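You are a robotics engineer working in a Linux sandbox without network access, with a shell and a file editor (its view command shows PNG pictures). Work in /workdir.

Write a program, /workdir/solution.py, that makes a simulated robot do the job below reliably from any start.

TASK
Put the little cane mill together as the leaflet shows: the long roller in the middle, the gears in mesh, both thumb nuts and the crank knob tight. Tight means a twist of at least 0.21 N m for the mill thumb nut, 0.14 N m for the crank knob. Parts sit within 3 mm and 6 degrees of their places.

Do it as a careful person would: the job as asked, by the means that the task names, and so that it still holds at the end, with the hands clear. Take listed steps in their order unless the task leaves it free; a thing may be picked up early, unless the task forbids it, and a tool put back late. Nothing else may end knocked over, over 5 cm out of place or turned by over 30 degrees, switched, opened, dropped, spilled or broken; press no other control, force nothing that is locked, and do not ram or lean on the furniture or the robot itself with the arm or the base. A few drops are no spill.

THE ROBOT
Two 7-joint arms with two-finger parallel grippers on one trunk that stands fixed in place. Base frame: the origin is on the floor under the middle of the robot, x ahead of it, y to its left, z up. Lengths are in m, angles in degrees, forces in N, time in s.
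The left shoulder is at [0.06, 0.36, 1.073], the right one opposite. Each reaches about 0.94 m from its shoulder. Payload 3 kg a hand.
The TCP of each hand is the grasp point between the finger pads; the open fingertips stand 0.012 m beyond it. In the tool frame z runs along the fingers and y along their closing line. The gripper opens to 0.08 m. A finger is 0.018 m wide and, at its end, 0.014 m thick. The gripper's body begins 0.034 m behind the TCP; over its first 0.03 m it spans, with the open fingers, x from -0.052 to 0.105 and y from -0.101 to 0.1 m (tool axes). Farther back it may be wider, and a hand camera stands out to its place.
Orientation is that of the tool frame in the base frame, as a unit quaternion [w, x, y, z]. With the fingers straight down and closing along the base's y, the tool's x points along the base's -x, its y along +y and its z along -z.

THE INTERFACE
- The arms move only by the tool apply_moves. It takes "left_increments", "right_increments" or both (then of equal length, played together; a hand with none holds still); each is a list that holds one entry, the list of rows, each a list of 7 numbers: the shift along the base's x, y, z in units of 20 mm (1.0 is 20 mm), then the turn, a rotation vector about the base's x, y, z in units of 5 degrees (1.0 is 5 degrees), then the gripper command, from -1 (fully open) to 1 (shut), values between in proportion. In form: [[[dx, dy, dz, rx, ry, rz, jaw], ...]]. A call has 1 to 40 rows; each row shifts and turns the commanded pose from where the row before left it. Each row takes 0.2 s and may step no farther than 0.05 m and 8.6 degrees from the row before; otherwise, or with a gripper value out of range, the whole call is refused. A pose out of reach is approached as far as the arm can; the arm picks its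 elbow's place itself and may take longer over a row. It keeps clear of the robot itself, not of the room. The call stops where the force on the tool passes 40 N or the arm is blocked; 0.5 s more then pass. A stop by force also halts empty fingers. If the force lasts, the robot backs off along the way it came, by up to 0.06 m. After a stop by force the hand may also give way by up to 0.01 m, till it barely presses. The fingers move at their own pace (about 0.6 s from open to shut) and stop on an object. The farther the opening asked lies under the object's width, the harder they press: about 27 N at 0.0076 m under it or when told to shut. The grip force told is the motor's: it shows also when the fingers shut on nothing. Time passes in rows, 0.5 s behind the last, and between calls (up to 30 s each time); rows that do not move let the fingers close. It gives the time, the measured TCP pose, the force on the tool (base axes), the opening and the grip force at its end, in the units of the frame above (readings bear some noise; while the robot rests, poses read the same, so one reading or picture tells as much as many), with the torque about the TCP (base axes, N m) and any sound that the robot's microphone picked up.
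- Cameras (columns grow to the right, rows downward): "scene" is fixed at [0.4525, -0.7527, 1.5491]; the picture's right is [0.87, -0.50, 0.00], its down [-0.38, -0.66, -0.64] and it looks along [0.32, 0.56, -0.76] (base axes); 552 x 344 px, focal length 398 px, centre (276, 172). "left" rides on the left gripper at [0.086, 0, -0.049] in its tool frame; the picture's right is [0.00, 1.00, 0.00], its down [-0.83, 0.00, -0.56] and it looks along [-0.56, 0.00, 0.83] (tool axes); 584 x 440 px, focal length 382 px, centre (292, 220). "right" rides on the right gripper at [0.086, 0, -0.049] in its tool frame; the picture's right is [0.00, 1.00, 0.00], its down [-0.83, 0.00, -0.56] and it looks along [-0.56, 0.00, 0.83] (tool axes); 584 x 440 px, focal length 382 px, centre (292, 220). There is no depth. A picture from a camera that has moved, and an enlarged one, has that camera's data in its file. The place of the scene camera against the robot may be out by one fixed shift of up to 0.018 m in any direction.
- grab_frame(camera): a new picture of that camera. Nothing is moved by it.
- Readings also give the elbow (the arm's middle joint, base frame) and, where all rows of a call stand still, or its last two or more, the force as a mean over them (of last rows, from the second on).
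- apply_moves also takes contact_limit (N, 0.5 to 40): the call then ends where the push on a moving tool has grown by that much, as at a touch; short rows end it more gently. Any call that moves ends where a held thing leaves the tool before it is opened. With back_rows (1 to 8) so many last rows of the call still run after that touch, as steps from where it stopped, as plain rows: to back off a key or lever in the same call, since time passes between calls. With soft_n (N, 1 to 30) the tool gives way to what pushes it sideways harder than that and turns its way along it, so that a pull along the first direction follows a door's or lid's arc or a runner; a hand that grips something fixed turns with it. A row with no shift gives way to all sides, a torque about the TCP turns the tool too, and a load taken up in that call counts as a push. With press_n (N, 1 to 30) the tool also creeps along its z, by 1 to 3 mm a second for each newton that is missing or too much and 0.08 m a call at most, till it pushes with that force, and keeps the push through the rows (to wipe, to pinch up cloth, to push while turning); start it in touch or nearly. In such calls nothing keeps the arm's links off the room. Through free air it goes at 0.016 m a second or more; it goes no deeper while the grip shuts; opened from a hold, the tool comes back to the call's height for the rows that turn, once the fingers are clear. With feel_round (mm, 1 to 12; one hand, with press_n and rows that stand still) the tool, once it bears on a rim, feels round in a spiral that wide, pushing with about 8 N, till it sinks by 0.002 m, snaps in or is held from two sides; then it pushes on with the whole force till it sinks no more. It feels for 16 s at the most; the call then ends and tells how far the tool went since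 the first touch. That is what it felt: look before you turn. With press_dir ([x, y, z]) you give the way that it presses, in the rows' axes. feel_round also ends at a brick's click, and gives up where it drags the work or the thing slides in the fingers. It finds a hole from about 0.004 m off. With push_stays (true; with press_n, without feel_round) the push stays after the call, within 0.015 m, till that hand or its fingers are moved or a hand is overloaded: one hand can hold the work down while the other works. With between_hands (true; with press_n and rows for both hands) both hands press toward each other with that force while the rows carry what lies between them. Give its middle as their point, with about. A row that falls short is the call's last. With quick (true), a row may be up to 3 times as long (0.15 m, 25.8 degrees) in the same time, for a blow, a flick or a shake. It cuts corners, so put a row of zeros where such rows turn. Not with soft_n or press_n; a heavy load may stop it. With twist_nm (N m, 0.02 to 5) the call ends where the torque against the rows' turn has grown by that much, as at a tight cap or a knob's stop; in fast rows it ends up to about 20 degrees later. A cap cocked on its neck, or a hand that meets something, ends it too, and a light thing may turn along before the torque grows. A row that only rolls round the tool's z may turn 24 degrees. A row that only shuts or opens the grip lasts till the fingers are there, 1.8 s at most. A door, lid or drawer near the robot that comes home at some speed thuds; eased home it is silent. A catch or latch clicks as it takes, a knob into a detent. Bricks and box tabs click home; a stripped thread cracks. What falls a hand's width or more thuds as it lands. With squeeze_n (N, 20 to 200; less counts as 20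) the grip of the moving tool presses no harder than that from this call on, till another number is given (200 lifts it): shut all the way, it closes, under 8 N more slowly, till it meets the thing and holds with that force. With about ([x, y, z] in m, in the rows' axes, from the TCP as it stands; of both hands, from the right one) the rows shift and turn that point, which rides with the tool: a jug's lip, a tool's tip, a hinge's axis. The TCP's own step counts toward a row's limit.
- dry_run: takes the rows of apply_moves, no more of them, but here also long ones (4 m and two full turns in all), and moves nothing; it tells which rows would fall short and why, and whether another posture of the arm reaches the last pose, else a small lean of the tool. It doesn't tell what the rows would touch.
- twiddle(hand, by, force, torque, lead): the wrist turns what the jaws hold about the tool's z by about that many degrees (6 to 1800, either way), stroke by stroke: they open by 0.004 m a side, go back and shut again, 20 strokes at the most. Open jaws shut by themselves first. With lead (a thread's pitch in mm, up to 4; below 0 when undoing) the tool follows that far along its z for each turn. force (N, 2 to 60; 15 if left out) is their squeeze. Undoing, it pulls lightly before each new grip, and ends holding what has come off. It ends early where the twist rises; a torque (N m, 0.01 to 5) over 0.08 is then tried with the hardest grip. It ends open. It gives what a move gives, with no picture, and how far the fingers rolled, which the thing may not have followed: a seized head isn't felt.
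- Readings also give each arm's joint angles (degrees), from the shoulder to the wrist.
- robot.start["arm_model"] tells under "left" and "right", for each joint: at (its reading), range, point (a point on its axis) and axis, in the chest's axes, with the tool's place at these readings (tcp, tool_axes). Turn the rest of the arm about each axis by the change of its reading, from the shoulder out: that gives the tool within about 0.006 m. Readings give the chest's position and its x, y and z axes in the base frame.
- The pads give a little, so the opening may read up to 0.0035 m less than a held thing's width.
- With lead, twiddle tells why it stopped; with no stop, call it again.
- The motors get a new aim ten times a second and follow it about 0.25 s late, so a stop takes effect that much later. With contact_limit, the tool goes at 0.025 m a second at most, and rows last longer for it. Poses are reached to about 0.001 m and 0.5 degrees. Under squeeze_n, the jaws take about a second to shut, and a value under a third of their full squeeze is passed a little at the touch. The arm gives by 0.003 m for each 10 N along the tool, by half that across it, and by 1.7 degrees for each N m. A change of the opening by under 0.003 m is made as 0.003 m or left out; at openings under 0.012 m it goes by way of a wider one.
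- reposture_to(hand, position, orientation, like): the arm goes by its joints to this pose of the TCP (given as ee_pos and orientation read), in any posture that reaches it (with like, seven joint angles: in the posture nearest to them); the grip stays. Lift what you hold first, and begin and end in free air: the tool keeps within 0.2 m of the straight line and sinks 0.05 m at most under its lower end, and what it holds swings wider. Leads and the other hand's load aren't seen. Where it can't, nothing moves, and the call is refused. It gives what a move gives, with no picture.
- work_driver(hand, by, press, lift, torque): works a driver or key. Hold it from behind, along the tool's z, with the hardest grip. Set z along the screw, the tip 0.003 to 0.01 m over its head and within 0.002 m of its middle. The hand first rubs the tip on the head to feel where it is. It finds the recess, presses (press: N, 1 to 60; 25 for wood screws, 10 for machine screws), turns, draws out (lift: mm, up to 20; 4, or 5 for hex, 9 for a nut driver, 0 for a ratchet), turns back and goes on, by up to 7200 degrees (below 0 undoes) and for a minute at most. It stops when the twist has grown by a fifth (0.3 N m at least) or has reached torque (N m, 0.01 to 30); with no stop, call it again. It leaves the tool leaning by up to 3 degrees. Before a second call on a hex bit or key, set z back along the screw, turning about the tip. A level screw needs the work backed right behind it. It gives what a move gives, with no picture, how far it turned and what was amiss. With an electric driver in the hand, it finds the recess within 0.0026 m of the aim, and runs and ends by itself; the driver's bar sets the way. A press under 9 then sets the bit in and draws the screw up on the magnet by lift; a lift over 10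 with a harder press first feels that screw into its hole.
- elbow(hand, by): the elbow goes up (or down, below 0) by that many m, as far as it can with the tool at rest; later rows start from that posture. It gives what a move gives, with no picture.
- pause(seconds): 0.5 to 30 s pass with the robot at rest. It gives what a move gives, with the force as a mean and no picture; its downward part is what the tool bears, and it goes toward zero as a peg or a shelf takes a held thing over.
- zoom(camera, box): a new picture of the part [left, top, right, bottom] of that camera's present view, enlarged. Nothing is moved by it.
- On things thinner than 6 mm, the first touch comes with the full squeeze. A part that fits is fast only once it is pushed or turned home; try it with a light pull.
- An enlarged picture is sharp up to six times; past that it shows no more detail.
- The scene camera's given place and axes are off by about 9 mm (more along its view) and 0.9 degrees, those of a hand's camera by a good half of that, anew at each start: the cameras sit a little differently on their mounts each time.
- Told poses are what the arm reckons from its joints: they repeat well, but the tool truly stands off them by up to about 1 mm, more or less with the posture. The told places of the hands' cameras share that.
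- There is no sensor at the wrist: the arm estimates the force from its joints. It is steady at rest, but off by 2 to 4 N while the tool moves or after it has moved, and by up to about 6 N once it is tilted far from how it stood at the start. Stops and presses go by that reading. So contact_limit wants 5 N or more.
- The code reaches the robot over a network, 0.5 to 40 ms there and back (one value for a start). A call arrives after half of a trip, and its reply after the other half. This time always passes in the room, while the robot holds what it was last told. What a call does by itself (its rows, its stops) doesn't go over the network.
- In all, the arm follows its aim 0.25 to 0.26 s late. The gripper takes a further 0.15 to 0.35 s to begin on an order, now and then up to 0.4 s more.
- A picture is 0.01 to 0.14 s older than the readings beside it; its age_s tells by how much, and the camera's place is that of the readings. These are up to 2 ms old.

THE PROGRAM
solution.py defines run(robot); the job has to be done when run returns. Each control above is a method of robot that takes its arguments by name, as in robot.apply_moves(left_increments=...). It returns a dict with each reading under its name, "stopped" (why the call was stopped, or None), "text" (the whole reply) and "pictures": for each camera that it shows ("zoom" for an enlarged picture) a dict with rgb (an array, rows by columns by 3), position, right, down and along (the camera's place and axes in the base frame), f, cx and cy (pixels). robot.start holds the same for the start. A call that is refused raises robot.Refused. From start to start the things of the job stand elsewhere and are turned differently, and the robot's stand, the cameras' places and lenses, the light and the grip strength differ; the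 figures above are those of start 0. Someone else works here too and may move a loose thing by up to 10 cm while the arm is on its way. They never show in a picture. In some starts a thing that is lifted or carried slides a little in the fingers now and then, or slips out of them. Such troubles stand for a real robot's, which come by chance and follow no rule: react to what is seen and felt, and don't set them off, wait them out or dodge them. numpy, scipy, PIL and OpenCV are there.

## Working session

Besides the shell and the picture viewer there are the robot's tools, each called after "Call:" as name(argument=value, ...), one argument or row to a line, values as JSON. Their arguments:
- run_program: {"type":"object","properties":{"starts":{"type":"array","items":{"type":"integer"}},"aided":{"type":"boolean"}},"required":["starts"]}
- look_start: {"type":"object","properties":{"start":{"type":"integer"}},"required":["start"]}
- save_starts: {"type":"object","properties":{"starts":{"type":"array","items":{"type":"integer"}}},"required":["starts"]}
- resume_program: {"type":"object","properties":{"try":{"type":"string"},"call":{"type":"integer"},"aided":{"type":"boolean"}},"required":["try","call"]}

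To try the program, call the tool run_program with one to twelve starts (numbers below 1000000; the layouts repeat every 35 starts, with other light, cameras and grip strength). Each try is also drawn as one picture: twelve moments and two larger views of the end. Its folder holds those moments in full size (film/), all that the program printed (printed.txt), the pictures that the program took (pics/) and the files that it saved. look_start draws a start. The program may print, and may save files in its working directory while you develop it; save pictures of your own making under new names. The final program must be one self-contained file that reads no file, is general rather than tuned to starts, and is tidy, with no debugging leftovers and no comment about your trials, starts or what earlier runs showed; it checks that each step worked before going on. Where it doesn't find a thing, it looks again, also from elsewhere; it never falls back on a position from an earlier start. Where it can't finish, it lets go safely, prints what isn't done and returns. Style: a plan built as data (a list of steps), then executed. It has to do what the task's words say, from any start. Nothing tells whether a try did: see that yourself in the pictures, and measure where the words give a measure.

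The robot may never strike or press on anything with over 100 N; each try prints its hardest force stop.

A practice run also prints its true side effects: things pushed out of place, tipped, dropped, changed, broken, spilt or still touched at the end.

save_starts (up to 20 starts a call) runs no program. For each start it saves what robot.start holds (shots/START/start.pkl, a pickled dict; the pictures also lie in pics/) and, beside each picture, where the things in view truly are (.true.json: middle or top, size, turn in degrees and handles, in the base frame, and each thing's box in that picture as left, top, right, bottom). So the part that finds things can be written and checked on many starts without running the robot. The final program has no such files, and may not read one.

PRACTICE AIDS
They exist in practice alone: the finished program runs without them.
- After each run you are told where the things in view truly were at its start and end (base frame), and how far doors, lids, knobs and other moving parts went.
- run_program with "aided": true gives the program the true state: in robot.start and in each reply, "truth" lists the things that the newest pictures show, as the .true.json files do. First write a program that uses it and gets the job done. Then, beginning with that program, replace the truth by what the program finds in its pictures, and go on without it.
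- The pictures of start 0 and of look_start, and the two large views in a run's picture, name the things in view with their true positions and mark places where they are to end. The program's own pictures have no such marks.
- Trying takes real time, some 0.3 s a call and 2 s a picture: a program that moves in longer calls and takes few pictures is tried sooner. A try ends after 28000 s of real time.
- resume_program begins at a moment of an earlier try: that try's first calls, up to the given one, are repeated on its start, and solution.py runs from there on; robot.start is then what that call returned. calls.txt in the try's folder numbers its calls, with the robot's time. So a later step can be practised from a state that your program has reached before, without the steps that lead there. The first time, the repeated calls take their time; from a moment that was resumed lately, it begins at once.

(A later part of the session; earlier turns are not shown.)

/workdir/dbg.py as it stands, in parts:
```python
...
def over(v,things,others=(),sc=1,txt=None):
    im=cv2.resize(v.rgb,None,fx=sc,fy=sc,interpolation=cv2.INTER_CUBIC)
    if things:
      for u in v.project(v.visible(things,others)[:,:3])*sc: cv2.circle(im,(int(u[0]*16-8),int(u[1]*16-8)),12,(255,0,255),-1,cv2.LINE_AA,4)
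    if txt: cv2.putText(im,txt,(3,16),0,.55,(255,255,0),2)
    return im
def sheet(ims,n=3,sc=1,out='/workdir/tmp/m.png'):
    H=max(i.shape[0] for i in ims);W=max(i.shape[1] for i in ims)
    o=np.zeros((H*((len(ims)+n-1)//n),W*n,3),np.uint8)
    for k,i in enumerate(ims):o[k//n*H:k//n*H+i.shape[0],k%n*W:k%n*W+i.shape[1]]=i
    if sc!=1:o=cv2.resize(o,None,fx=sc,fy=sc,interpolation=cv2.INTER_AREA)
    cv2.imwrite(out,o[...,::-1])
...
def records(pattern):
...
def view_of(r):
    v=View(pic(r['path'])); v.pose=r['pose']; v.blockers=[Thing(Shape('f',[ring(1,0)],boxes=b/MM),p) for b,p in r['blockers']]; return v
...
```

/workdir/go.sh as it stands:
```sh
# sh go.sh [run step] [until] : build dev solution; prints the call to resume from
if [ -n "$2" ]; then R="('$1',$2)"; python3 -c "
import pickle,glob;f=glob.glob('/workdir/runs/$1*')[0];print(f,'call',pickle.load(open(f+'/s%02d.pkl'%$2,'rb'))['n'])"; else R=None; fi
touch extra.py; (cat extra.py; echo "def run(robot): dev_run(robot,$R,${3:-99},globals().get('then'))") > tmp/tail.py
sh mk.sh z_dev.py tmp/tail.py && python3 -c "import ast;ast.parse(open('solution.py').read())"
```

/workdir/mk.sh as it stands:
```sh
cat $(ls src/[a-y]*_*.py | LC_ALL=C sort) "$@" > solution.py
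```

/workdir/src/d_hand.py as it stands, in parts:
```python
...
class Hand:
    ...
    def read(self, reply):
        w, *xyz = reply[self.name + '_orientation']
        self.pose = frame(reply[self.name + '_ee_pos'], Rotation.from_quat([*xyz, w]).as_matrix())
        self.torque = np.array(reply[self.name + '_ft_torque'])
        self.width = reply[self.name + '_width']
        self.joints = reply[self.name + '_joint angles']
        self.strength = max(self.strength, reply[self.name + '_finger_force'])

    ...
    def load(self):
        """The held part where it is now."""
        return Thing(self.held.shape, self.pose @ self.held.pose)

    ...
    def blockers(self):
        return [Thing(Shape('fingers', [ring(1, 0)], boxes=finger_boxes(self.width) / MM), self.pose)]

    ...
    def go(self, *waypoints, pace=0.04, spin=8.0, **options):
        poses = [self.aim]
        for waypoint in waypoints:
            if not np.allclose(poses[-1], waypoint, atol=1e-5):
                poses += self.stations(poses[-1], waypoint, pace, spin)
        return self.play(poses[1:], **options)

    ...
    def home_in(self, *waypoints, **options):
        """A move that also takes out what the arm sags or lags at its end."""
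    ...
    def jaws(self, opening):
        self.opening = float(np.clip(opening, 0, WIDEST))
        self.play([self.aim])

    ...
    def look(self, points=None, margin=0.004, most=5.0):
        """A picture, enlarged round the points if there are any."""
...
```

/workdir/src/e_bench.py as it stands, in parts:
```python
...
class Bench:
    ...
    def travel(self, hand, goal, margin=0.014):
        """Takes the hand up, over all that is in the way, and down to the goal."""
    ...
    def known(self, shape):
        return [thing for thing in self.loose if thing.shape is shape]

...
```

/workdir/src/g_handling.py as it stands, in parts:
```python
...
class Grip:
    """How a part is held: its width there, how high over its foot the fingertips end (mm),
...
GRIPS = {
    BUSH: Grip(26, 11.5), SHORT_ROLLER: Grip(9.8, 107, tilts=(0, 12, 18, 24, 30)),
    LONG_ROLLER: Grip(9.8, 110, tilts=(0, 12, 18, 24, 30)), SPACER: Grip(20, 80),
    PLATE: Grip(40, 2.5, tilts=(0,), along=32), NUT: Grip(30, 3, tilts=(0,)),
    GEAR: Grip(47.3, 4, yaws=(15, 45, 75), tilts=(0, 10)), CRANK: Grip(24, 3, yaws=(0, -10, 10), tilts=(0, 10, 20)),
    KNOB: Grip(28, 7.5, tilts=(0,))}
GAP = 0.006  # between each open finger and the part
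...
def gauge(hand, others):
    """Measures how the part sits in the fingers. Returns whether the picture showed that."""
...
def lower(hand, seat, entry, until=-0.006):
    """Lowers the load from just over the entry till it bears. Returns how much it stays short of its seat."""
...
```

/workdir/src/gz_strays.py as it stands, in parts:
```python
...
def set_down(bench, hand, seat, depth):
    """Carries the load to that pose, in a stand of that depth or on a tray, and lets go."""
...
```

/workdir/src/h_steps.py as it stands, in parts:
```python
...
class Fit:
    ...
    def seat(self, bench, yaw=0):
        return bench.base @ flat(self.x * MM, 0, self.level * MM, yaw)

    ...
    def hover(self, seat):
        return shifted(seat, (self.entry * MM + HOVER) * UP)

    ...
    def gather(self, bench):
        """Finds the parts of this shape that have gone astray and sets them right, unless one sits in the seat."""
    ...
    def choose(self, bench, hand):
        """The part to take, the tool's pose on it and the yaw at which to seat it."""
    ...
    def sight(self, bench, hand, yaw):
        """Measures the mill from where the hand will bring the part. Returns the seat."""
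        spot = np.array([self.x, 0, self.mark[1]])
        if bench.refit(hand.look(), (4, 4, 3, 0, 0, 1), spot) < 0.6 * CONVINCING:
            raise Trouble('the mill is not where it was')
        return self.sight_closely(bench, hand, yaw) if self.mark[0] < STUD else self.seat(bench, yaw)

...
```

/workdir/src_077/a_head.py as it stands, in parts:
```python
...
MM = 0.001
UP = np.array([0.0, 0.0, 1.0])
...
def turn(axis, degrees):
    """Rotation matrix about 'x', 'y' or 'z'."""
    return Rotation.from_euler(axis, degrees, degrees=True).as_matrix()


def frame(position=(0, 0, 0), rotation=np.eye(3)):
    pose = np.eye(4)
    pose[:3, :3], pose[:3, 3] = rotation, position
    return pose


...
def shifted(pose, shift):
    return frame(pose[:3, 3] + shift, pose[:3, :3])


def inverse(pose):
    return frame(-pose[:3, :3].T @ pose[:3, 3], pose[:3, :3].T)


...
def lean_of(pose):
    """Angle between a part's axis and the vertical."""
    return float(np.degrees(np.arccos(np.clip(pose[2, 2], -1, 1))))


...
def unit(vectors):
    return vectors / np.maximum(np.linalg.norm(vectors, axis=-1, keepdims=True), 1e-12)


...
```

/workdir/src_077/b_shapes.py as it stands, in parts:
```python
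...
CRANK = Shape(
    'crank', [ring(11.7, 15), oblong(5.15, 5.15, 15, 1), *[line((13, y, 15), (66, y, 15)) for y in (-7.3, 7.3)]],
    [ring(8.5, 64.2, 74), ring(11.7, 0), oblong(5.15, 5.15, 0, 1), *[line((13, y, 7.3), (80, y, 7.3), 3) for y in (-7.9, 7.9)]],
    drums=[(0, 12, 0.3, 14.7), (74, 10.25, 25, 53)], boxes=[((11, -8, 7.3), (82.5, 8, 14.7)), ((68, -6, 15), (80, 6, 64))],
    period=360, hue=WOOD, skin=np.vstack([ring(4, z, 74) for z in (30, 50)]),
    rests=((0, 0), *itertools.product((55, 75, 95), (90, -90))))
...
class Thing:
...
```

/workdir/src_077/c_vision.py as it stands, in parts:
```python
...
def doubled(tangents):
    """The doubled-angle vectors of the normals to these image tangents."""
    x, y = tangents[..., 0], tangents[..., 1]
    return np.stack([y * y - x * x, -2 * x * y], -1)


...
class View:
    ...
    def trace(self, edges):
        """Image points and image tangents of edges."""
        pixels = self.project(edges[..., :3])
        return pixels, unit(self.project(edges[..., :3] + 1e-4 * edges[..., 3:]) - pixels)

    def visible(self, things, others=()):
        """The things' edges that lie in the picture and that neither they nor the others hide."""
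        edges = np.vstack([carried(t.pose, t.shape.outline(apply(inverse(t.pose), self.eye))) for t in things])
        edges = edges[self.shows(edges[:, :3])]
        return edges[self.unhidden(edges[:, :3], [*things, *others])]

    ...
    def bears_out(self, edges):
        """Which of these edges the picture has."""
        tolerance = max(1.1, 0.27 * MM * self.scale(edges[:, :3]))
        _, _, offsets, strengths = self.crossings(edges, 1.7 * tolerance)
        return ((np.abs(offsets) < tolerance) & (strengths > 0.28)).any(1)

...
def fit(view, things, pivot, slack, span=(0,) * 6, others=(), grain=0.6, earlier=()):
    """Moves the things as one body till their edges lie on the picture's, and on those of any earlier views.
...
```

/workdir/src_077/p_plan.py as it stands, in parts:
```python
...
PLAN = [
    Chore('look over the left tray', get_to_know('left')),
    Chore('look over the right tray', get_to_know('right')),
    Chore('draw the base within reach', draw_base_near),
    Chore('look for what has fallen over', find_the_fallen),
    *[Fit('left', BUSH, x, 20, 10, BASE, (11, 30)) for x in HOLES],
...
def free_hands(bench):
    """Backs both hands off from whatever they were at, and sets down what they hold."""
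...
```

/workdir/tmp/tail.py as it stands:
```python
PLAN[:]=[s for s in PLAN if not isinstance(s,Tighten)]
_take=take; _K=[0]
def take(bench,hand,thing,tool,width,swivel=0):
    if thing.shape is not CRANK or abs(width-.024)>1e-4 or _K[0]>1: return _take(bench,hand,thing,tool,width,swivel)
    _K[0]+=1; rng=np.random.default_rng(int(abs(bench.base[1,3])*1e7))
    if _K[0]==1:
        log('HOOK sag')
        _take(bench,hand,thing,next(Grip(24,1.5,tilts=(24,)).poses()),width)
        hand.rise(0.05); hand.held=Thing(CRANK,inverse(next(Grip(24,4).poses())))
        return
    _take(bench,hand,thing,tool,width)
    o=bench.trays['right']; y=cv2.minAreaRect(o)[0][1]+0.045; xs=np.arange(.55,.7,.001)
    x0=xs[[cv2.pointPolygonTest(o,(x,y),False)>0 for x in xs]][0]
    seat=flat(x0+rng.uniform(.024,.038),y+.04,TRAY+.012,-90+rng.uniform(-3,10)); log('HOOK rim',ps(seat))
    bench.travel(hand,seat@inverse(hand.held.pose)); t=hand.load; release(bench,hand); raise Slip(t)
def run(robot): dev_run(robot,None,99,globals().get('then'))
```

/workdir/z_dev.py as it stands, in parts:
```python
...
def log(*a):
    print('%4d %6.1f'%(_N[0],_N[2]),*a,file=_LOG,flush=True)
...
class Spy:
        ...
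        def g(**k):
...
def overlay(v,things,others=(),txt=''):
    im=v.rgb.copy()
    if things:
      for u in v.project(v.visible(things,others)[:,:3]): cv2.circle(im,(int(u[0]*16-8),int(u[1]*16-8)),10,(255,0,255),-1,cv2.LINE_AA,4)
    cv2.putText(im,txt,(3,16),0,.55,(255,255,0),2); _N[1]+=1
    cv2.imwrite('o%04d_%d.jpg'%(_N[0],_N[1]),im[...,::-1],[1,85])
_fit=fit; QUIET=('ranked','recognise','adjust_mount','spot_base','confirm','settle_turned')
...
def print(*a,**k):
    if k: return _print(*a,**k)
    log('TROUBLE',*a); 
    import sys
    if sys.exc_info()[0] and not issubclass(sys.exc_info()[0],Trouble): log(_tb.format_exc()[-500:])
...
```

```bash
cd /workdir; for s in 78 82 85 89 45 24; do echo "== $s"; grep -E "TROUBLE|HOOK|found|set down|FAILED|40 N|limit at|short of|Traceback|Error" runs/078_start$s/log.txt | cut -c1-175; done
```

```text
== 78
 312  397.9 TROUBLE fit the spacer at -100 mm, 18 mm up: the spacer slipped out of the fingers
 330  436.4    found spacer [866.5 -415.1 733.8 y-1.6 l0.0] real 392
 674  880.7 HOOK sag
 691  904.8 TROUBLE fit the crank at +0 mm, 142 mm up: the crank does not sit well in the fingers
 694  908.8    set down right from [682.7 -91.5 986.3 y38 t0] to [654.5 -406.0 733.7 y90.0 l0.0] [654.5 -406.0 749.7 y90 t0] 0.0
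 717  967.5    found crank [654.3 -409.5 734.7 y90.2 l5.6] real 728
 734  988.1 HOOK rim [639.4 -283.8 746.0 y-84.6 l0.0]
 740 1002.0 TROUBLE fit the crank at +0 mm, 142 mm up: the crank slipped out of the fingers
 760 1047.2    found crank [639.1 -285.7 734.8 y-85.2 l5.7] real 818
== 82
 127  161.2 TROUBLE fit the bush at -42 mm, 20 mm up: the bush is no longer where it was
 147  199.7    found bush [803.6 267.4 735.3 y-4.3 l0.0] real 198
 404  554.6 TROUBLE fit the top plate at +0 mm, 110 mm up: the top plate is not seen in its seat
 421  603.2    found top plate [720.6 22.8 846.5 y118.3 l0.0] real 495
 434  625.0    set down right from [732.0 1.5 893.4 y119 t15] to [727.9 -290.1 742.3 y82.1 l0.0] [724.7 -313.4 757.8 y82 t18] 0.008
 457  671.2    found top plate [727.5 -289.8 741.6 y81.8 l0.0] real 541
 740 1045.0 HOOK sag
 757 1069.5 TROUBLE fit the crank at +0 mm, 142 mm up: the crank does not sit well in the fingers
 760 1073.7    set down right from [720.6 22.6 987.9 y28 t0] to [643.6 -314.6 733.7 y90.0 l0.0] [643.6 -314.6 749.7 y90 t0] 0.0
 782 1129.8    found crank [643.4 -318.9 735.6 y90.2 l5.6] real 817
 795 1148.8 HOOK rim [627.4 -210.2 746.0 y-89.3 l0.0]
 802 1163.2 TROUBLE fit the crank at +0 mm, 142 mm up: the crank slipped out of the fingers
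 820 1200.7    found crank [627.0 -208.3 735.2 y-89.0 l6.0] real 861
 831 1216.5    set down right from [628.9 -285.8 799.5 y-14 t6] to [634.2 -243.5 733.7 y-75.0 l0.0] [653.1 -315.1 776.0 y-0 t0] 0.0
 850 1254.3    found crank [634.0 -242.4 735.6 y-77.5 l5.8] real 901
== 85
 221  295.9 TROUBLE fit the bush at +42 mm, 20 mm up: the bush is no longer where it was
 243  334.2    found bush [691.1 217.0 733.5 y139.7 l0.0] real 292
 603  805.0 TROUBLE fit the gear at -42 mm, 128 mm up: the gear slipped out of the fingers
 626  850.8    found gear [652.7 96.5 733.6 y4.4 l0.0] real 603
 728  976.0 HOOK sag
== 89
 525  689.3 TROUBLE fit the thumb nut at +100 mm, 128 mm up: the thumb nut slipped out of the fingers
 543  714.6    found thumb nut [657.0 -295.3 733.9 y0.4 l0.0] real 562
 662  864.2 HOOK sag
 677  887.3 TROUBLE fit the crank at +0 mm, 142 mm up: the crank does not sit well in the fingers
 680  891.2    set down right from [674.0 -85.4 984.8 y40 t0] to [747.3 -594.3 730.3 y-30.0 l3.0] [748.0 -594.8 746.3 y-30 t3] 0.0
 701  949.4    found crank [744.8 -593.5 730.4 y-30.1 l5.7] real 727
 716  970.2 HOOK rim [634.9 -304.0 746.0 y-86.7 l0.0]
 723  981.4 TROUBLE fit the crank at +0 mm, 142 mm up: the crank slipped out of the fingers
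 744 1027.8    found crank [634.2 -300.5 734.1 y-77.9 l5.4] real 820
 755 1045.6    set down right from [649.7 -376.1 799.4 y12 t5] to [810.2 -286.7 732.1 y-92.4 l0.0] [807.3 -360.8 773.8 y-2 t0] 0.008
 774 1080.5    found crank [810.9 -287.2 732.2 y-92.9 l0.0] real 861
== 45
 496  617.4 TROUBLE fit the thumb nut at -100 mm, 128 mm up: the thumb nut slipped out of the fingers
 515  643.5    found thumb nut [653.9 -351.8 733.0 y-2.9 l0.0] real 509
 671  835.7 HOOK sag
 688  857.8 TROUBLE fit the crank at +0 mm, 142 mm up: the crank does not sit well in the fingers
 691  861.7    set down right from [671.6 -75.1 986.7 y3 t0] to [804.4 -329.9 732.4 y-85.2 l0.0] [804.4 -329.9 748.4 y-85 t0] 0.008
 719  928.7    found crank [804.3 -330.7 732.4 y-85.7 l0.0] real 701
 736  950.8 HOOK rim [639.8 -347.5 746.0 y-88.1 l0.0]
 743  961.7 TROUBLE fit the crank at +0 mm, 142 mm up: the crank slipped out of the fingers
 760 1008.5    found crank [638.4 -346.3 733.6 y-87.3 l5.4] real 784
== 24
 163  219.8    found crank [816.7 -359.2 734.3 y-103.4 l5.7] real 253
 648  858.4 HOOK sag
 664  882.6 TROUBLE fit the crank at +0 mm, 142 mm up: the crank does not sit well in the fingers
 667  886.7    set down right from [684.7 -93.6 987.0 y51 t0] to [654.8 -406.5 733.7 y90.0 l0.0] [654.8 -406.5 749.7 y90 t0] 0.0
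 689  941.9    found crank [654.8 -410.4 733.9 y90.3 l5.5] real 730
 706  962.9 HOOK rim [636.1 -302.3 746.0 y-82.6 l0.0]
 708  972.0    short of [636.2 -302.4 762.2 y-82 t10] strain 0.55 from [637.0 -302.9 858.5 y-82 t10] at [638.9 -304.0 803.8 y-82 t7] [ 40.  36. -32. 119.  21.  31.  76.] ['car
 708  972.0 TROUBLE fit the crank at +0 mm, 142 mm up: the right hand did not get where it was sent
 711  975.7    set down right from [638.9 -303.9 864.3 y-82 t7] to [679.4 113.0 733.9 y-0.3 l0.9] [679.7 113.2 750.1 y0 t9] 0.0
 735 1042.7    found crank [678.0 114.0 734.5 y0.2 l5.3] real 838
```

```bash
cd /workdir && sed -n '/STEP 21/,$p' runs/078_start53/log.txt | grep -v "settle_freely\|ranked" | cut -c1-190; grep -E "TROUBLE" runs/078_start53/log.txt | head -8 | cut -c1-150
```

```text
 906 1308.0 STEP 21 fit the crank at +0 mm, 142 mm up real 941
 912 1318.4    fit refit base 0.66 d [-0.2  0.1  0.3] [ 0.2 -0.6 -0.4] [682.1 -15.1 730.1 y158.4 l0.6]
 913 1318.4    turned long roller 0.93 [684.2 -15.6 751.2 y-114.7 l0.0] was [684.6 -15.3 752.1 y-115.3 l0.0]
 913 1318.4 HOOK sag
 918 1325.0    fit <genexpr> crank 0.84 d [ 0.8  0.4 -0. ] [ 0.  -0.  -0.2] [789.7 -222.0 733.5 y-85.4 l0.0]
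 921 1329.5    grip w 22.9 F 22 [789.8 -221.7 749.2 y-86 t24] J 20 65 -7 64 -20 58 114
 928 1338.6    fit gauge crank 0.41 d [-0.6  0.   1.9] [-0.  -2.2 -0.9] [684.2 -15.9 913.4 y-25.7 l1.9]
 928 1338.6    fit gauge crank 0.55 d [2.5 0.8 2. ] [-0.1  6.7  0.3] [685.1 -15.5 913.6 y-24.5 l7.0]
 928 1338.6    in hand [0. 0. 1.] w 22.9
 928 1338.6 TROUBLE fit the crank at +0 mm, 142 mm up: the crank does not sit well in the fingers
 931 1342.8    set down right from [684.2 -16.3 987.5 y-25 t0] to [789.3 -221.3 733.5 y-85.2 l0.0] [789.3 -221.3 749.5 y-85 t0] 0.008
 937 1358.2    fit gauge crank 0.43 d [ 1.5 -0.7 -1.2] [0.2 4.1 0.6] [788.4 -221.1 750.0 y-84.1 l4.4]
 937 1358.2    fit gauge crank 0.88 d [-1.5 -0.3  1.7] [-0.2 15.8  0.4] [788.0 -214.9 753.4 y-84.3 l16.1]
 937 1358.2    in hand [ 1.8 -0.3 -0.7] w 22.9
 941 1365.0    lower short 0.6 dxy [-0.1  0.2] dF [ 2.1 -0.1  2.9] [789.7 -223.0 748.9 y-86 t16]
 955 1396.6    found crank [789.3 -221.6 733.1 y-85.7 l0.0] real 995
 960 1403.9    fit refit base 0.67 d [0.5 0.3 1.7] [ 0.  -0.6 -0.5] [681.3 -14.6 731.0 y158.4 l0.6]
 961 1403.9    turned long roller 0.95 [684.0 -15.7 751.7 y-114.7 l0.0] was [683.5 -15.5 753.0 y-114.8 l0.0]
 966 1410.2    fit <genexpr> crank 0.82 d [ 2.1  0.5 -1.8] [-0.  0.  0.] [790.0 -223.7 731.3 y-85.7 l0.0]
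 971 1416.2    grip w 23.3 F 22 [789.8 -222.8 746.5 y-76 t0] J 15 61 -5 72 6 47 84
 972 1417.5 HOOK rim [622.9 -239.3 746.0 y-88.3 l0.0]
 979 1428.2 TROUBLE fit the crank at +0 mm, 142 mm up: the crank slipped out of the fingers
 999 1468.9    found crank [622.0 -235.9 734.7 y-88.9 l5.8] real 1046
1000 1468.9    ! dry_run {}  every row is in reach
1005 1477.9    fit <genexpr> crank 0.77 d [-0.   0.1 -0. ] [-0.  -0.   0.1] [622.1 -235.8 734.7 y-88.9 l5.8]
1010 1483.6    grip w 20.4 F 22 [624.4 -313.4 769.5 y-28 t6] J 3 34 1 121 12 26 22
1011 1485.0    set down right from [624.3 -313.7 798.7 y-28 t6] to [628.0 -301.8 733.7 y-60.0 l0.0] [664.9 -365.7 776.0 y0 t0] 0.0
1015 1492.8    lower short -3.3 dxy [ 0.6 -0.6] dF [-0.6 -3.2  6.9] [665.5 -366.3 772.7 y0 t1]
1028 1520.0    found crank [624.4 -301.1 734.6 y-58.5 l5.7] real 1083
1031 1525.9    fit refit base 0.67 d [0.1 0.  1.2] [ 0.1 -0.5 -0.3] [682.1 -14.9 730.3 y158.5 l0.5]
1032 1525.9    turned long roller 0.97 [684.0 -15.4 751.4 y-114.6 l0.0] was [684.4 -15.6 752.3 y-114.6 l0.0]
1037 1532.0    fit <genexpr> crank 0.77 d [0.7 0.2 0.1] [-0.   0.  -0.1] [624.9 -301.5 734.7 y-58.5 l5.7]
1042 1537.7    grip w 23.3 F 22 [626.8 -303.5 751.3 y-49 t14] J 17 36 -12 124 -23 13 79
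1048 1545.6    fit gauge crank 0.35 d [-2.4 -0.3  1.4] [ 0.5 -1.5  1. ] [682.6 -15.0 911.9 y-23.8 l1.9]
1048 1545.6    fit gauge crank 0.60 d [ 0.4 -0.7  8.2] [-0.6  5.3  1.4] [683.1 -15.9 918.9 y-23.4 l5.1]
1048 1545.6    in hand [ 1.6 -0.2  1.4] w 22.9
1048 1545.6 TROUBLE fit the crank at +0 mm, 142 mm up: the crank does not sit well in the fingers
1050 1548.8    set down right from [685.2 -15.0 987.5 y-15 t20] to [666.2 -271.4 734.0 y140.0 l1.3] [665.5 -271.3 750.8 y150 t21] 0.0
1056 1569.2    lower short 1.6 dxy [0.3 0.1] dF [-1.3  0.2  1.2] [665.8 -271.2 752.4 y150 t21]
1072 1602.2    found crank [666.4 -271.8 734.6 y150.7 l5.5] real 1135
1077 1609.7    fit refit base 0.63 d [1.4 0.4 0.9] [-0.   0.2 -0.3] [682.9 -14.8 729.5 y158.5 l0.2]
1078 1609.7    turned long roller 0.93 [683.1 -15.0 751.5 y-115.1 l0.0] was [683.0 -15.0 751.5 y-114.7 l0.0]
1083 1615.8    fit <genexpr> crank 0.74 d [ 1.4 -0.5 -1. ] [ 0.  0. -0.] [665.4 -270.7 733.4 y150.6 l5.5]
1088 1621.3    grip w 23.3 F 22 [665.5 -270.9 750.9 y140 t8] J -11 43 18 112 -42 26 -101
1093 1628.3    fit gauge crank 0.31 d [ 0.4 -0.1  0.7] [0.1 1.4 1.1] [683.3 -15.1 911.6 y156.1 l1.5]
1093 1628.3    fit gauge crank 0.46 d [ 0.6 -0.3  1.4] [ 0.1 12.8  0.6] [685.8 -16.6 912.7 y155.9 l12.9]
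1093 1628.3    in hand [-0.4 -0.1  0.7] w 22.9
1093 1628.3 TROUBLE fit the crank at +0 mm, 142 mm up: the crank does not sit well in the fingers
1096 1632.2    set down right from [682.9 -15.5 986.2 y145 t0] to [694.3 -518.6 729.7 y10.0 l0.1] [694.0 -518.6 745.4 y-0 t0] 0.0
1102 1652.8    lower short 1.7 dxy [-0.5 -0.2] dF [ 0.  -0.7  1.7] [693.5 -518.8 747.1 y-0 t0]
1117 1688.3    found crank [692.7 -518.8 730.6 y0.2 l5.5] real 1195
1121 1696.4    fit refit base 0.67 d [0.3 0.2 0.9] [-0.5 -0.1 -0.6] [683.8 -14.1 729.5 y158.3 l0.5]
1122 1696.4    turned long roller 0.97 [684.3 -15.6 751.3 y-114.8 l0.0] was [684.2 -15.7 751.5 y-115.3 l0.0]
1126 1702.8    fit <genexpr> crank 0.69 d [ 1.5  0.3 -1. ] [0. 0. 0.] [694.1 -518.5 729.5 y0.2 l5.5]
1131 1708.6    grip w 23.3 F 22 [696.1 -519.5 746.3 y11 t5] J -21 46 6 103 -3 27 -24
1137 1717.5    fit gauge crank 0.30 d [-2.1 -0.8  0.1] [-0.3 -0.2 -1.6] [681.6 -16.1 911.0 y-26.7 l0.2]
1137 1717.5    fit gauge crank 0.50 d [1.  0.3 1.8] [ 0.1 14.3 -1.4] [680.9 -14.6 913.2 y-26.7 l14.3]
1137 1717.5    in hand [0.5 1.1 1.9] w 22.9
1137 1717.5 TROUBLE fit the crank at +0 mm, 142 mm up: the crank does not sit well in the fingers
1139 1720.7    set down right from [684.1 -16.8 987.9 y-15 t10] to [633.5 -298.6 733.9 y-70.5 l1.2] [632.9 -299.5 750.9 y-60 t9] 0.0
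1145 1738.5    lower short -0.8 dxy [-0.   0.3] dF [-0.3  0.2  1.8] [632.9 -299.2 750.1 y-60 t9]
1161 1772.7    found crank [631.4 -297.1 734.3 y-60.0 l5.6] real 1249
1166 1780.4    fit refit base 0.60 d [-0.3  0.6  0.6] [ 0.4  0.  -0.3] [683.6 -16.9 729.1 y158.5 l0.4]
1167 1780.4    turned long roller 0.98 [684.5 -16.1 751.4 y-115.4 l0.0] was [684.7 -16.0 751.1 y-114.6 l0.0]
1172 1786.3    fit <genexpr> crank 0.82 d [ 1.3 -0.4 -0.8] [-0. -0.  0.] [631.7 -298.3 733.4 y-60.0 l5.6]
1177 1791.9    grip w 23.3 F 22 [632.7 -299.3 749.7 y-70 t4] J 10 37 -3 118 -6 25 83
1181 1798.5    fit gauge crank 0.43 d [-1.   0.1 -0.5] [0.1 3.8 0.4] [682.8 -15.1 909.9 y-25.2 l3.8]
1181 1798.5    fit gauge crank 0.71 d [ 1.5 -0.3  0.2] [ 0.2 16.3  2.3] [681.6 -14.8 911.2 y-22.9 l16.3]
1181 1798.5    in hand [-1.1 -0.6  1.4] w 22.9
1181 1798.5 TROUBLE fit the crank at +0 mm, 142 mm up: the crank does not sit well in the fingers
1201 1850.2    found crank [700.2 -300.0 734.9 y0.2 l5.5] real 1300
1206 1858.1    fit refit base 0.62 d [ 1.  -0.2  0.6] [-0.   0.1 -0.4] [683.2 -14.6 729.3 y158.4 l0.1]
1207 1858.1    turned long roller 0.93 [683.3 -14.6 751.6 y-115.1 l0.0] was [683.4 -14.9 751.3 y-115.5 l0.0]
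1212 1866.5    fit <genexpr> crank 0.66 d [ 1.3  0.1 -2. ] [-0.  0.  0.] [701.3 -299.9 732.8 y0.2 l5.5]
1217 1872.5    grip w 23.3 F 22 [703.7 -300.2 748.2 y-10 t6] J 3 47 3 97 -2 41 16
1223 1883.2    fit gauge crank 0.49 d [ 0.1 -0.2  1.1] [0.2 6.1 0.4] [684.4 -15.4 911.6 y155.2 l6.2]
1223 1883.2    fit gauge crank 0.66 d [ 1.4 -0.1  1. ] [-0.1 13.6  2.6] [685.0 -15.7 911.9 y157.8 l13.7]
1223 1883.2    in hand [-0.4 -0.1 -0.7] w 22.9
1228 1891.2    lower short 11.8 dxy [0.9 1. ] dF [ 0.2 -1.1  0.7] [684.4 -13.7 897.3 y142 t14]
1231 1895.0    lower short 11.7 dxy [1.3 0. ] dF [-0.7  0.8  3.2] [684.8 -14.7 897.2 y142 t14]
1234 1898.8    lower short 11.6 dxy [-0.2  1.1] dF [-0.6  2.6  2.2] [683.3 -13.6 897.1 y142 t14]
1237 1902.5    lower short 11.5 dxy [0.9 0.9] dF [-1.1  0.2  1.5] [684.4 -13.8 897.0 y142 t14]
1238 1910.9    feel and): it sank and bears again, or is held from two side  tool went since the first touch: [-0.0021, -0.0039, 0.0001]
1243 1915.3    fit gauge crank 0.58 d [ 0.4 -0.3  0.1] [0.6 2.3 0.8] [683.7 -15.8 910.1 y155.7 l2.4]
1243 1915.3    fit gauge crank 0.58 d [ 4.  0. -3.] [ 0.2 14.7 -1.5] [683.1 -15.7 907.3 y153.7 l14.7]
1243 1915.3    in hand [-0.4 -0.1 -0.7] w 22.9
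1243 1915.3 TROUBLE fit the crank at +0 mm, 142 mm up: the crank does not sit well in the fingers
1243 1915.3 FAILED
1243 1915.3 END real 1349
1245 1918.2    set down right from [684.3 -15.4 984.9 y142 t13] to [654.0 -370.8 734.6 y102.4 l4.5] [653.8 -369.9 748.9 y90 t9] 0.0
1251 1937.0    lower short -0.2 dxy [-0.4 -0.2] dF [-0.3 -0.3  1.1] [653.4 -370.1 748.7 y90 t9]
 215  302.6 TROUBLE fit the bush at +42 mm, 20 mm up: the bush is no longer where it was
 516  705.5 TROUBLE fit the bush at +0 mm, 110 mm up: the bush slipped out of the fingers
 553  763.8 TROUBLE fit the bush at +0 mm, 110 mm up: the bush slipped out of the fingers
 591  824.9 TROUBLE fit the bush at +0 mm, 110 mm up: the bush slipped out of the fingers
 664  943.6 TROUBLE fit the bush at +0 mm, 110 mm up: the bush slipped out of the fingers
 928 1338.6 TROUBLE fit the crank at +0 mm, 142 mm up: the crank does not sit well in the fingers
 979 1428.2 TROUBLE fit the crank at +0 mm, 142 mm up: the crank slipped out of the fingers
1048 1545.6 TROUBLE fit the crank at +0 mm, 142 mm up: the crank does not sit well in the fingers
```

```bash
cd /workdir && for s in 78 82 85 89 53 45 24; do echo -n "$s: "; grep -A6 "HOOK sag" runs/078_start$s/log.txt | grep -m1 "grip w" | cut -c15-70; done; cat > tmp/t5.py <<'E'
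exec(open('dbg.py').read())
from multiprocessing import Pool
R=[r for r in records('078*') if r['who'][-1]!='x' and 'gauge' in r['who'] and r['things'][0].shape is CRANK and r['span'][4]==15]
def job(k):
    r=R[k]; v=view_of(r); tool=v.blockers[0].pose; piv=r['pivot']; load=r['things'][0]
    sg=np.sign(np.cross(UP,load.middle-tool[:3,3])@piv[:3,1]); res=[]
    for sag in range(-6,40,6):
        seed=Thing(CRANK,piv@frame(rotation=turn('y',sg*sag))@inverse(piv)@load.pose)
        m,sh=fit(v,[seed],piv,(2,1,2,.5,2,3),(5,0,5,0,3,0),r['others'],.4); t=Thing(CRANK,m@seed.pose)
        e=v.visible([t],r['others']); d=doubled(v.trace(e)[1]); w=1-d@d.mean(0); ev=w@v.bears_out(e)/max(w.sum(),.35*len(e))
        res.append((ev,sh,t))
    ev,sh,t=max(res,key=first); g=inverse(t.pose)@tool
    return '%s %d ev %.2f sh %.2f  tilt planned %.0f real %.0f  tcp in part %s'%(r['run'][4:],r['n'],ev,sh,180-lean_of(inverse(load.pose)@tool),180-lean_of(g),(g[:3,3]*1e3).round(1)),over(v,[t],r['others'])
with Pool(2) as p: out=p.map(job,range(len(R)))
for s,_ in out: print(s)
sheet([im for s,im in out if '53 ' in s[:9]][:8],4,.6)
E
OMP_NUM_THREADS=1 python3 tmp/t5.py
```

```text
78:  grip w 22.9 F 30 [807.2 -270.4 749.9 y-90 t24] J 27 71 
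82:  grip w 22.6 F 39 [807.9 -200.8 750.9 y-98 t24] J 25 87 
85:  grip w 23.0 F 22 [803.5 -327.0 750.3 y-92 t24] J 27 70 
89:  grip w 22.8 F 25 [809.3 -286.7 749.2 y-92 t24] J 24 71 
53:  grip w 22.9 F 22 [789.8 -221.7 749.2 y-86 t24] J 20 65 
45:  grip w 22.9 F 34 [805.6 -330.8 749.1 y-85 t24] J 23 66 
24:  grip w 22.8 F 35 [816.1 -361.6 749.6 y-103 t19] J 18 74
start24 664 ev 0.97 sh 0.96  tilt planned 0 real 29  tcp in part [ 0.9  0.3 15.5]
start24 757 ev 0.90 sh 0.89  tilt planned 10 real 11  tcp in part [ 2.   0.5 15.4]
start45 688 ev 0.96 sh 0.96  tilt planned 0 real 24  tcp in part [ 1.3  0.1 15.7]
start45 697 ev 0.95 sh 0.95  tilt planned 0 real 15  tcp in part [ 2.4 -0.1 15.2]
start45 781 ev 0.93 sh 0.92  tilt planned 10 real 11  tcp in part [ 1.5 -0.2 15.5]
start53 928 ev 0.96 sh 0.96  tilt planned 0 real 24  tcp in part [ 1.1  0.  15.4]
start53 937 ev 0.88 sh 0.89  tilt planned 0 real 16  tcp in part [ 2.   0.3 14.8]
start53 1048 ev 0.80 sh 0.80  tilt planned 20 real 56  tcp in part [-4.5 -0.9 16.3]
start53 1093 ev 0.68 sh 0.65  tilt planned 0 real 21  tcp in part [-1.7  0.6 15.2]
start53 1137 ev 0.77 sh 0.85  tilt planned 10 real 39  tcp in part [-1.1 -1.9 17. ]
start53 1181 ev 0.77 sh 0.82  tilt planned 10 real 28  tcp in part [ 0.3  0.3 15.5]
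start53 1223 ev 0.74 sh 0.75  tilt planned 0 real 16  tcp in part [ 1.3 -0.3 13.6]
start53 1243 ev 0.67 sh 0.67  tilt planned 14 real 18  tcp in part [ 1.2 -0.1 13.5]
start78 691 ev 0.94 sh 0.94  tilt planned 0 real 24  tcp in part [ 1.3 -0.  16.1]
start78 781 ev 0.93 sh 0.93  tilt planned 20 real 23  tcp in part [ 0.5  0.1 17.5]
start82 757 ev 0.94 sh 0.94  tilt planned 0 real 25  tcp in part [ 1.5 -0.  15.6]
start82 872 ev 0.92 sh 0.92  tilt planned 20 real 20  tcp in part [ 1.1  0.3 17.4]
start85 745 ev 0.94 sh 0.95  tilt planned 0 real 25  tcp in part [ 0.4 -0.4 15.6]
start89 677 ev 0.95 sh 0.96  tilt planned 0 real 24  tcp in part [ 1.4  0.4 16. ]
start89 760 ev 0.75 sh 0.75  tilt planned 0 real 1  tcp in part [73.9 -1.4 41.3]
start89 795 ev 0.90 sh 0.92  tilt planned 20 real 20  tcp in part [ 1.2  0.5 16.8]
```

View /workdir/tmp/m.png

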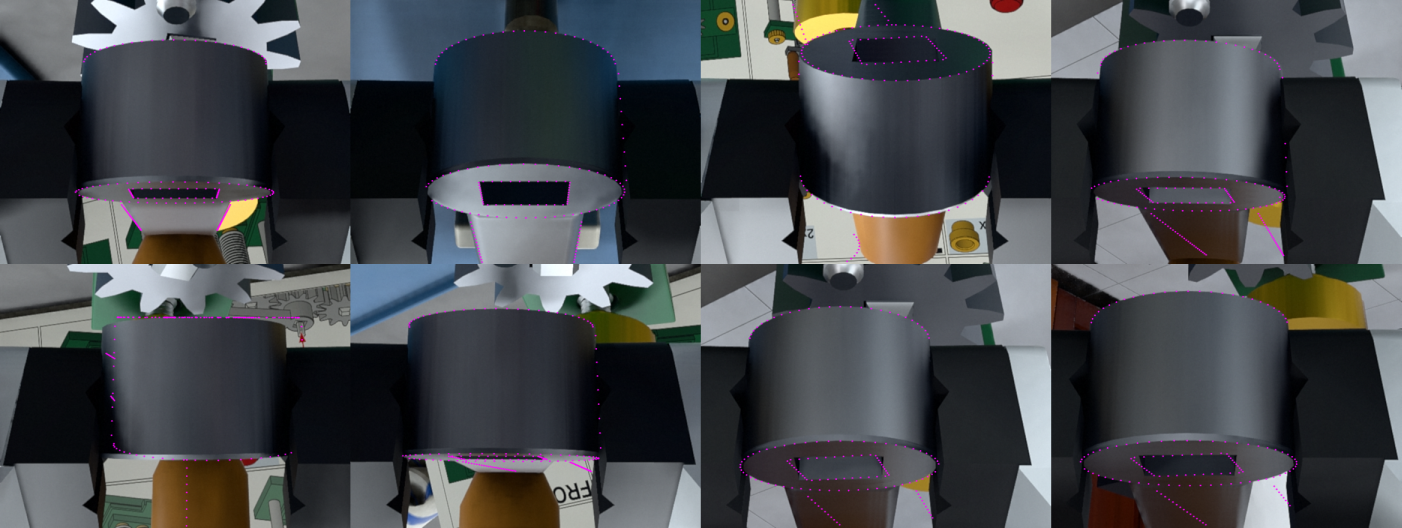

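```bash
cd /workdir && cat > extra.py <<'E'
PLAN[:]=[s for s in PLAN if not isinstance(s,Tighten)]
def real_tilt(hand,others):
    load=hand.load; v=hand.look(load.hull); tool=hand.pose
    sideways = unit(np.cross(tool[:3, 1], load.pose[:3, 2]))
    piv = frame(hand.position, np.column_stack([sideways, np.cross(load.pose[:3, 2], sideways), load.pose[:3, 2]]))
    sg=np.sign(np.cross(UP,load.middle-tool[:3,3])@piv[:3,1]); res=[]
    for sag in range(0,40,7):
        seed=Thing(CRANK,piv@frame(rotation=turn('y',sg*sag))@inverse(piv)@load.pose)
        m,sh=_fit(v,[seed],piv,(2,1,2,.5,2,3),(4,0,4,0,3.5,0),others,.5); t=Thing(CRANK,m@seed.pose)
        e=v.visible([t],others); d=doubled(v.trace(e)[1]); w=1-d@d.mean(0)
        res.append((w@v.bears_out(e)/max(w.sum(),.35*len(e)),t))
    ev,t=max(res,key=first); overlay(v,[t],others,'real')
    return ev,180-lean_of(inverse(t.pose)@tool),t
def then(b):
    step=PLAN[21]; hand=b.hands['right']; home=[t for t in b.homes if t.shape is CRANK][0]
    trials=[(24,3,0,0,0),(16,5,0,15,24),(24,1,0,0,0),(24,3,10,0,0),(16,5,0,20,28),(24,3,0,10,0),(24,1,0,10,0),(16,5,0,15,24),(24,1,10,0,0),(24,3,0,0,0),(24,1,0,0,0),(16,5,0,15,20)]
    for wd,tips,gy,tilt,along in trials:
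      try:
        if not b.known(CRANK): step.gather(b)
        GRIPS[CRANK]=Grip(wd,tips,(gy,),(tilt,),along)
        thing,tool,yaw=step.choose(b,hand)
        hand.jaws(wd*MM+2*GAP); b.travel(hand,step.hover(step.seat(b,yaw))@tool); seat=step.sight(b,hand,yaw)
        take(b,hand,thing,tool,wd*MM); w0=hand.width
        b.travel(hand,step.hover(seat)@inverse(hand.held.pose))
        ev,real,t=real_tilt(hand,b.mill); note=''
        if abs(real-tilt)<8 and gauge(hand,b.mill):
            hand.home_in(step.hover(seat)@inverse(hand.held.pose),pace=.005,spin=3)
            short=lower(hand,seat,step.entry*MM); e2,r2,t2=real_tilt(hand,b.mill)
            note='short %.1f then ev %.2f tilt %.0f hub over seat %.1f'%(short*1e3,e2,r2,(t2.pose[2,3]-seat[2,3])*1e3)
            hand.go(shifted(hand.aim,.05*UP),pace=.005)
        log('TRIAL',(wd,tips,gy,tilt,along),'w %.1f %.1f'%(w0*1e3,hand.width*1e3),'ev %.2f real %.0f'%(ev,real),note)
        set_down(b,hand,home.pose,.008); b.loose.append(Thing(CRANK,home.pose.copy()))
      except Trouble as e:
        log('TRIAL',(wd,tips,gy,tilt,along),'trouble',e)
        if isinstance(e,Slip): b.last_seen=e.place
        GRIPS[CRANK]=Grip(24,3,(0,-10,10),(0,10,20)); free_hands(b)
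E
sh go.sh 078_start53 21 21
```

```text
/workdir/runs/078_start53 call 906
```

Call:
resume_program(
  try="078_start53",
  call=906,
)

```text
start 53: the program ran to its end; ended at 2068 s after 459 calls; force stops 1, the hardest at 40 N; side effects: none; picture: runs/079_start53/film.png
truly, at the start (base frame, m): cane mill base middle [0.837, -0.03, 0.799], turned 98.0 degrees; mill bush middle [0.78, 0.335, 0.743], turned -90.0 degrees; mill bush middle [0.72, 0.335, 0.743], turned -90.0 degrees; short mill roller middle [0.86, 0.335, 0.797], turned -90.0 degrees; mill gear middle [0.65, 0.335, 0.741], turned -90.0 degrees; mill bush middle [0.77, 0.286, 0.743], turned -18.0 degrees; mill bush middle [0.707, 0.284, 0.743], turned 173.0 degrees; long mill roller middle [0.86, 0.165, 0.81], turned -90.0 degrees; mill gear middle [0.65, 0.25, 0.741], turned -90.0 degrees; mill bush middle [0.796, 0.16, 0.743], turned -10.0 degrees; mill bush middle [0.72, 0.165, 0.743], turned -90.0 degrees; short mill roller middle [0.86, 0.25, 0.797], turned -90.0 degrees; mill gear middle [0.65, 0.165, 0.741], turned -90.0 degrees; mill spacer middle [0.861, -0.361, 0.78], turned -85.0 degrees; mill spacer middle [0.866, -0.421, 0.78], turned -85.0 degrees; mill top plate middle [0.731, -0.326, 0.747], turned -85.0 degrees
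truly, at the end (base frame, m): cane mill base middle [0.687, -0.008, 0.799], turned 159.0 degrees; mill bush middle [0.645, 0.0, 0.849], turned -107.0 degrees; mill bush middle [0.684, -0.015, 0.849], turned 55.0 degrees; short mill roller middle [0.723, -0.031, 0.813], turned -125.0 degrees; mill gear middle [0.684, -0.015, 0.865], turned -116.0 degrees; mill bush middle [0.722, -0.031, 0.849], turned -99.0 degrees; mill bush middle [0.644, 0.0, 0.759], turned 120.0 degrees; long mill roller middle [0.684, -0.015, 0.826], turned 154.0 degrees; mill gear middle [0.723, -0.031, 0.865], turned -124.0 degrees; mill bush middle [0.723, -0.031, 0.759], turned -13.0 degrees; mill bush middle [0.684, -0.016, 0.759], turned -109.0 degrees; short mill roller middle [0.644, 0.0, 0.813], turned -125.0 degrees; mill gear middle [0.644, 0.001, 0.865], turned -35.0 degrees; mill spacer middle [0.777, -0.052, 0.794], turned -71.0 degrees; mill spacer middle [0.59, 0.02, 0.794], turned -37.0 degrees; mill top plate middle [0.684, -0.015, 0.845], turned -21.0 degrees
```

```bash
cd /workdir; grep -E "TRIAL|limit at|TROUBLE" runs/079_start53/log.txt | cut -c1-220; cat extra.py
```

```text
 933 1351.7 TRIAL (24, 3, 0, 0, 0) w 22.9 22.9 ev 0.92 real 1 short 0.6 then ev 0.89 tilt 3 hub over seat 0.6
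 970 1415.1 TRIAL (16, 5, 0, 15, 24) w 15.5 15.5 ev 0.89 real 19 short 0.1 then ev 0.91 tilt 22 hub over seat 1.4
1008 1479.8 TRIAL (24, 1, 0, 0, 0) w 22.9 22.9 ev 0.95 real 1 short 0.9 then ev 0.91 tilt 2 hub over seat 0.8
1048 1546.0 TRIAL (24, 3, 10, 0, 0) w 23.3 23.3 ev 0.88 real 1 short 1.2 then ev 0.86 tilt 4 hub over seat 0.9
1087 1610.6 TRIAL (16, 5, 0, 20, 28) w 15.5 15.5 ev 0.91 real 20 short -0.7 then ev 0.95 tilt 23 hub over seat 0.8
1127 1676.5 TRIAL (24, 3, 0, 10, 0) w 22.9 22.9 ev 0.92 real 15 short 0.4 then ev 0.96 tilt 16 hub over seat 0.6
1163 1733.2 TRIAL (24, 1, 0, 10, 0) w 22.9 22.9 ev 0.93 real 14 short 0.4 then ev 0.90 tilt 14 hub over seat 0.4
1203 1796.7 TRIAL (16, 5, 0, 15, 24) w 15.5 15.5 ev 0.89 real 17 short -1.6 then ev 0.88 tilt 19 hub over seat -0.2
1240 1854.4 TRIAL (24, 1, 10, 0, 0) w 23.3 23.3 ev 0.84 real 1 short -0.7 then ev 0.89 tilt 1 hub over seat -1.9
1277 1916.5 TRIAL (24, 3, 0, 0, 0) w 22.9 22.9 ev 0.94 real 1 short -0.2 then ev 0.87 tilt 3 hub over seat -0.3
1317 1982.2 TRIAL (24, 1, 0, 0, 0) w 22.9 22.9 ev 0.92 real 1 short -0.4 then ev 0.97 tilt 1 hub over seat -1.5
1354 2045.5 TRIAL (16, 5, 0, 15, 20) w 15.5 15.5 ev 0.91 real 16 short 0.3 then ev 0.89 tilt 16 hub over seat 0.8
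PLAN[:]=[s for s in PLAN if not isinstance(s,Tighten)]
def real_tilt(hand,others):
    load=hand.load; v=hand.look(load.hull); tool=hand.pose
    sideways = unit(np.cross(tool[:3, 1], load.pose[:3, 2]))
    piv = frame(hand.position, np.column_stack([sideways, np.cross(load.pose[:3, 2], sideways), load.pose[:3, 2]]))
    sg=np.sign(np.cross(UP,load.middle-tool[:3,3])@piv[:3,1]); res=[]
    for sag in range(0,40,7):
        seed=Thing(CRANK,piv@frame(rotation=turn('y',sg*sag))@inverse(piv)@load.pose)
        m,sh=_fit(v,[seed],piv,(2,1,2,.5,2,3),(4,0,4,0,3.5,0),others,.5); t=Thing(CRANK,m@seed.pose)
        e=v.visible([t],others); d=doubled(v.trace(e)[1]); w=1-d@d.mean(0)
        res.append((w@v.bears_out(e)/max(w.sum(),.35*len(e)),t))
    ev,t=max(res,key=first); overlay(v,[t],others,'real')
    return ev,180-lean_of(inverse(t.pose)@tool),t
def then(b):
    step=PLAN[21]; hand=b.hands['right']; home=[t for t in b.homes if t.shape is CRANK][0]
    trials=[(24,3,0,0,0),(16,5,0,15,24),(24,1,0,0,0),(24,3,10,0,0),(16,5,0,20,28),(24,3,0,10,0),(24,1,0,10,0),(16,5,0,15,24),(24,1,10,0,0),(24,3,0,0,0),(24,1,0,0,0),(16,5,0,15,20)]
    for wd,tips,gy,tilt,along in trials:
      try:
        if not b.known(CRANK): step.gather(b)
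        GRIPS[CRANK]=Grip(wd,tips,(gy,),(tilt,),along)
        thing,tool,yaw=step.choose(b,hand)
        hand.jaws(wd*MM+2*GAP); b.travel(hand,step.hover(step.seat(b,yaw))@tool); seat=step.sight(b,hand,yaw)
        take(b,hand,thing,tool,wd*MM); w0=hand.width
        b.travel(hand,step.hover(seat)@inverse(hand.held.pose))
        ev,real,t=real_tilt(hand,b.mill); note=''
        if abs(real-tilt)<8 and gauge(hand,b.mill):
            hand.home_in(step.hover(seat)@inverse(hand.held.pose),pace=.005,spin=3)
            short=lower(hand,seat,step.entry*MM); e2,r2,t2=real_tilt(hand,b.mill)
            note='short %.1f then ev %.2f tilt %.0f hub over seat %.1f'%(short*1e3,e2,r2,(t2.pose[2,3]-seat[2,3])*1e3)
            hand.go(shifted(hand.aim,.05*UP),pace=.005)
        log('TRIAL',(wd,tips,gy,tilt,along),'w %.1f %.1f'%(w0*1e3,hand.width*1e3),'ev %.2f real %.0f'%(ev,real),note)
        set_down(b,hand,home.pose,.008); b.loose.append(Thing(CRANK,home.pose.copy()))
      except Trouble as e:
        log('TRIAL',(wd,tips,gy,tilt,along),'trouble',e)
        if isinstance(e,Slip): b.last_seen=e.place
        GRIPS[CRANK]=Grip(24,3,(0,-10,10),(0,10,20)); free_hands(b)
```

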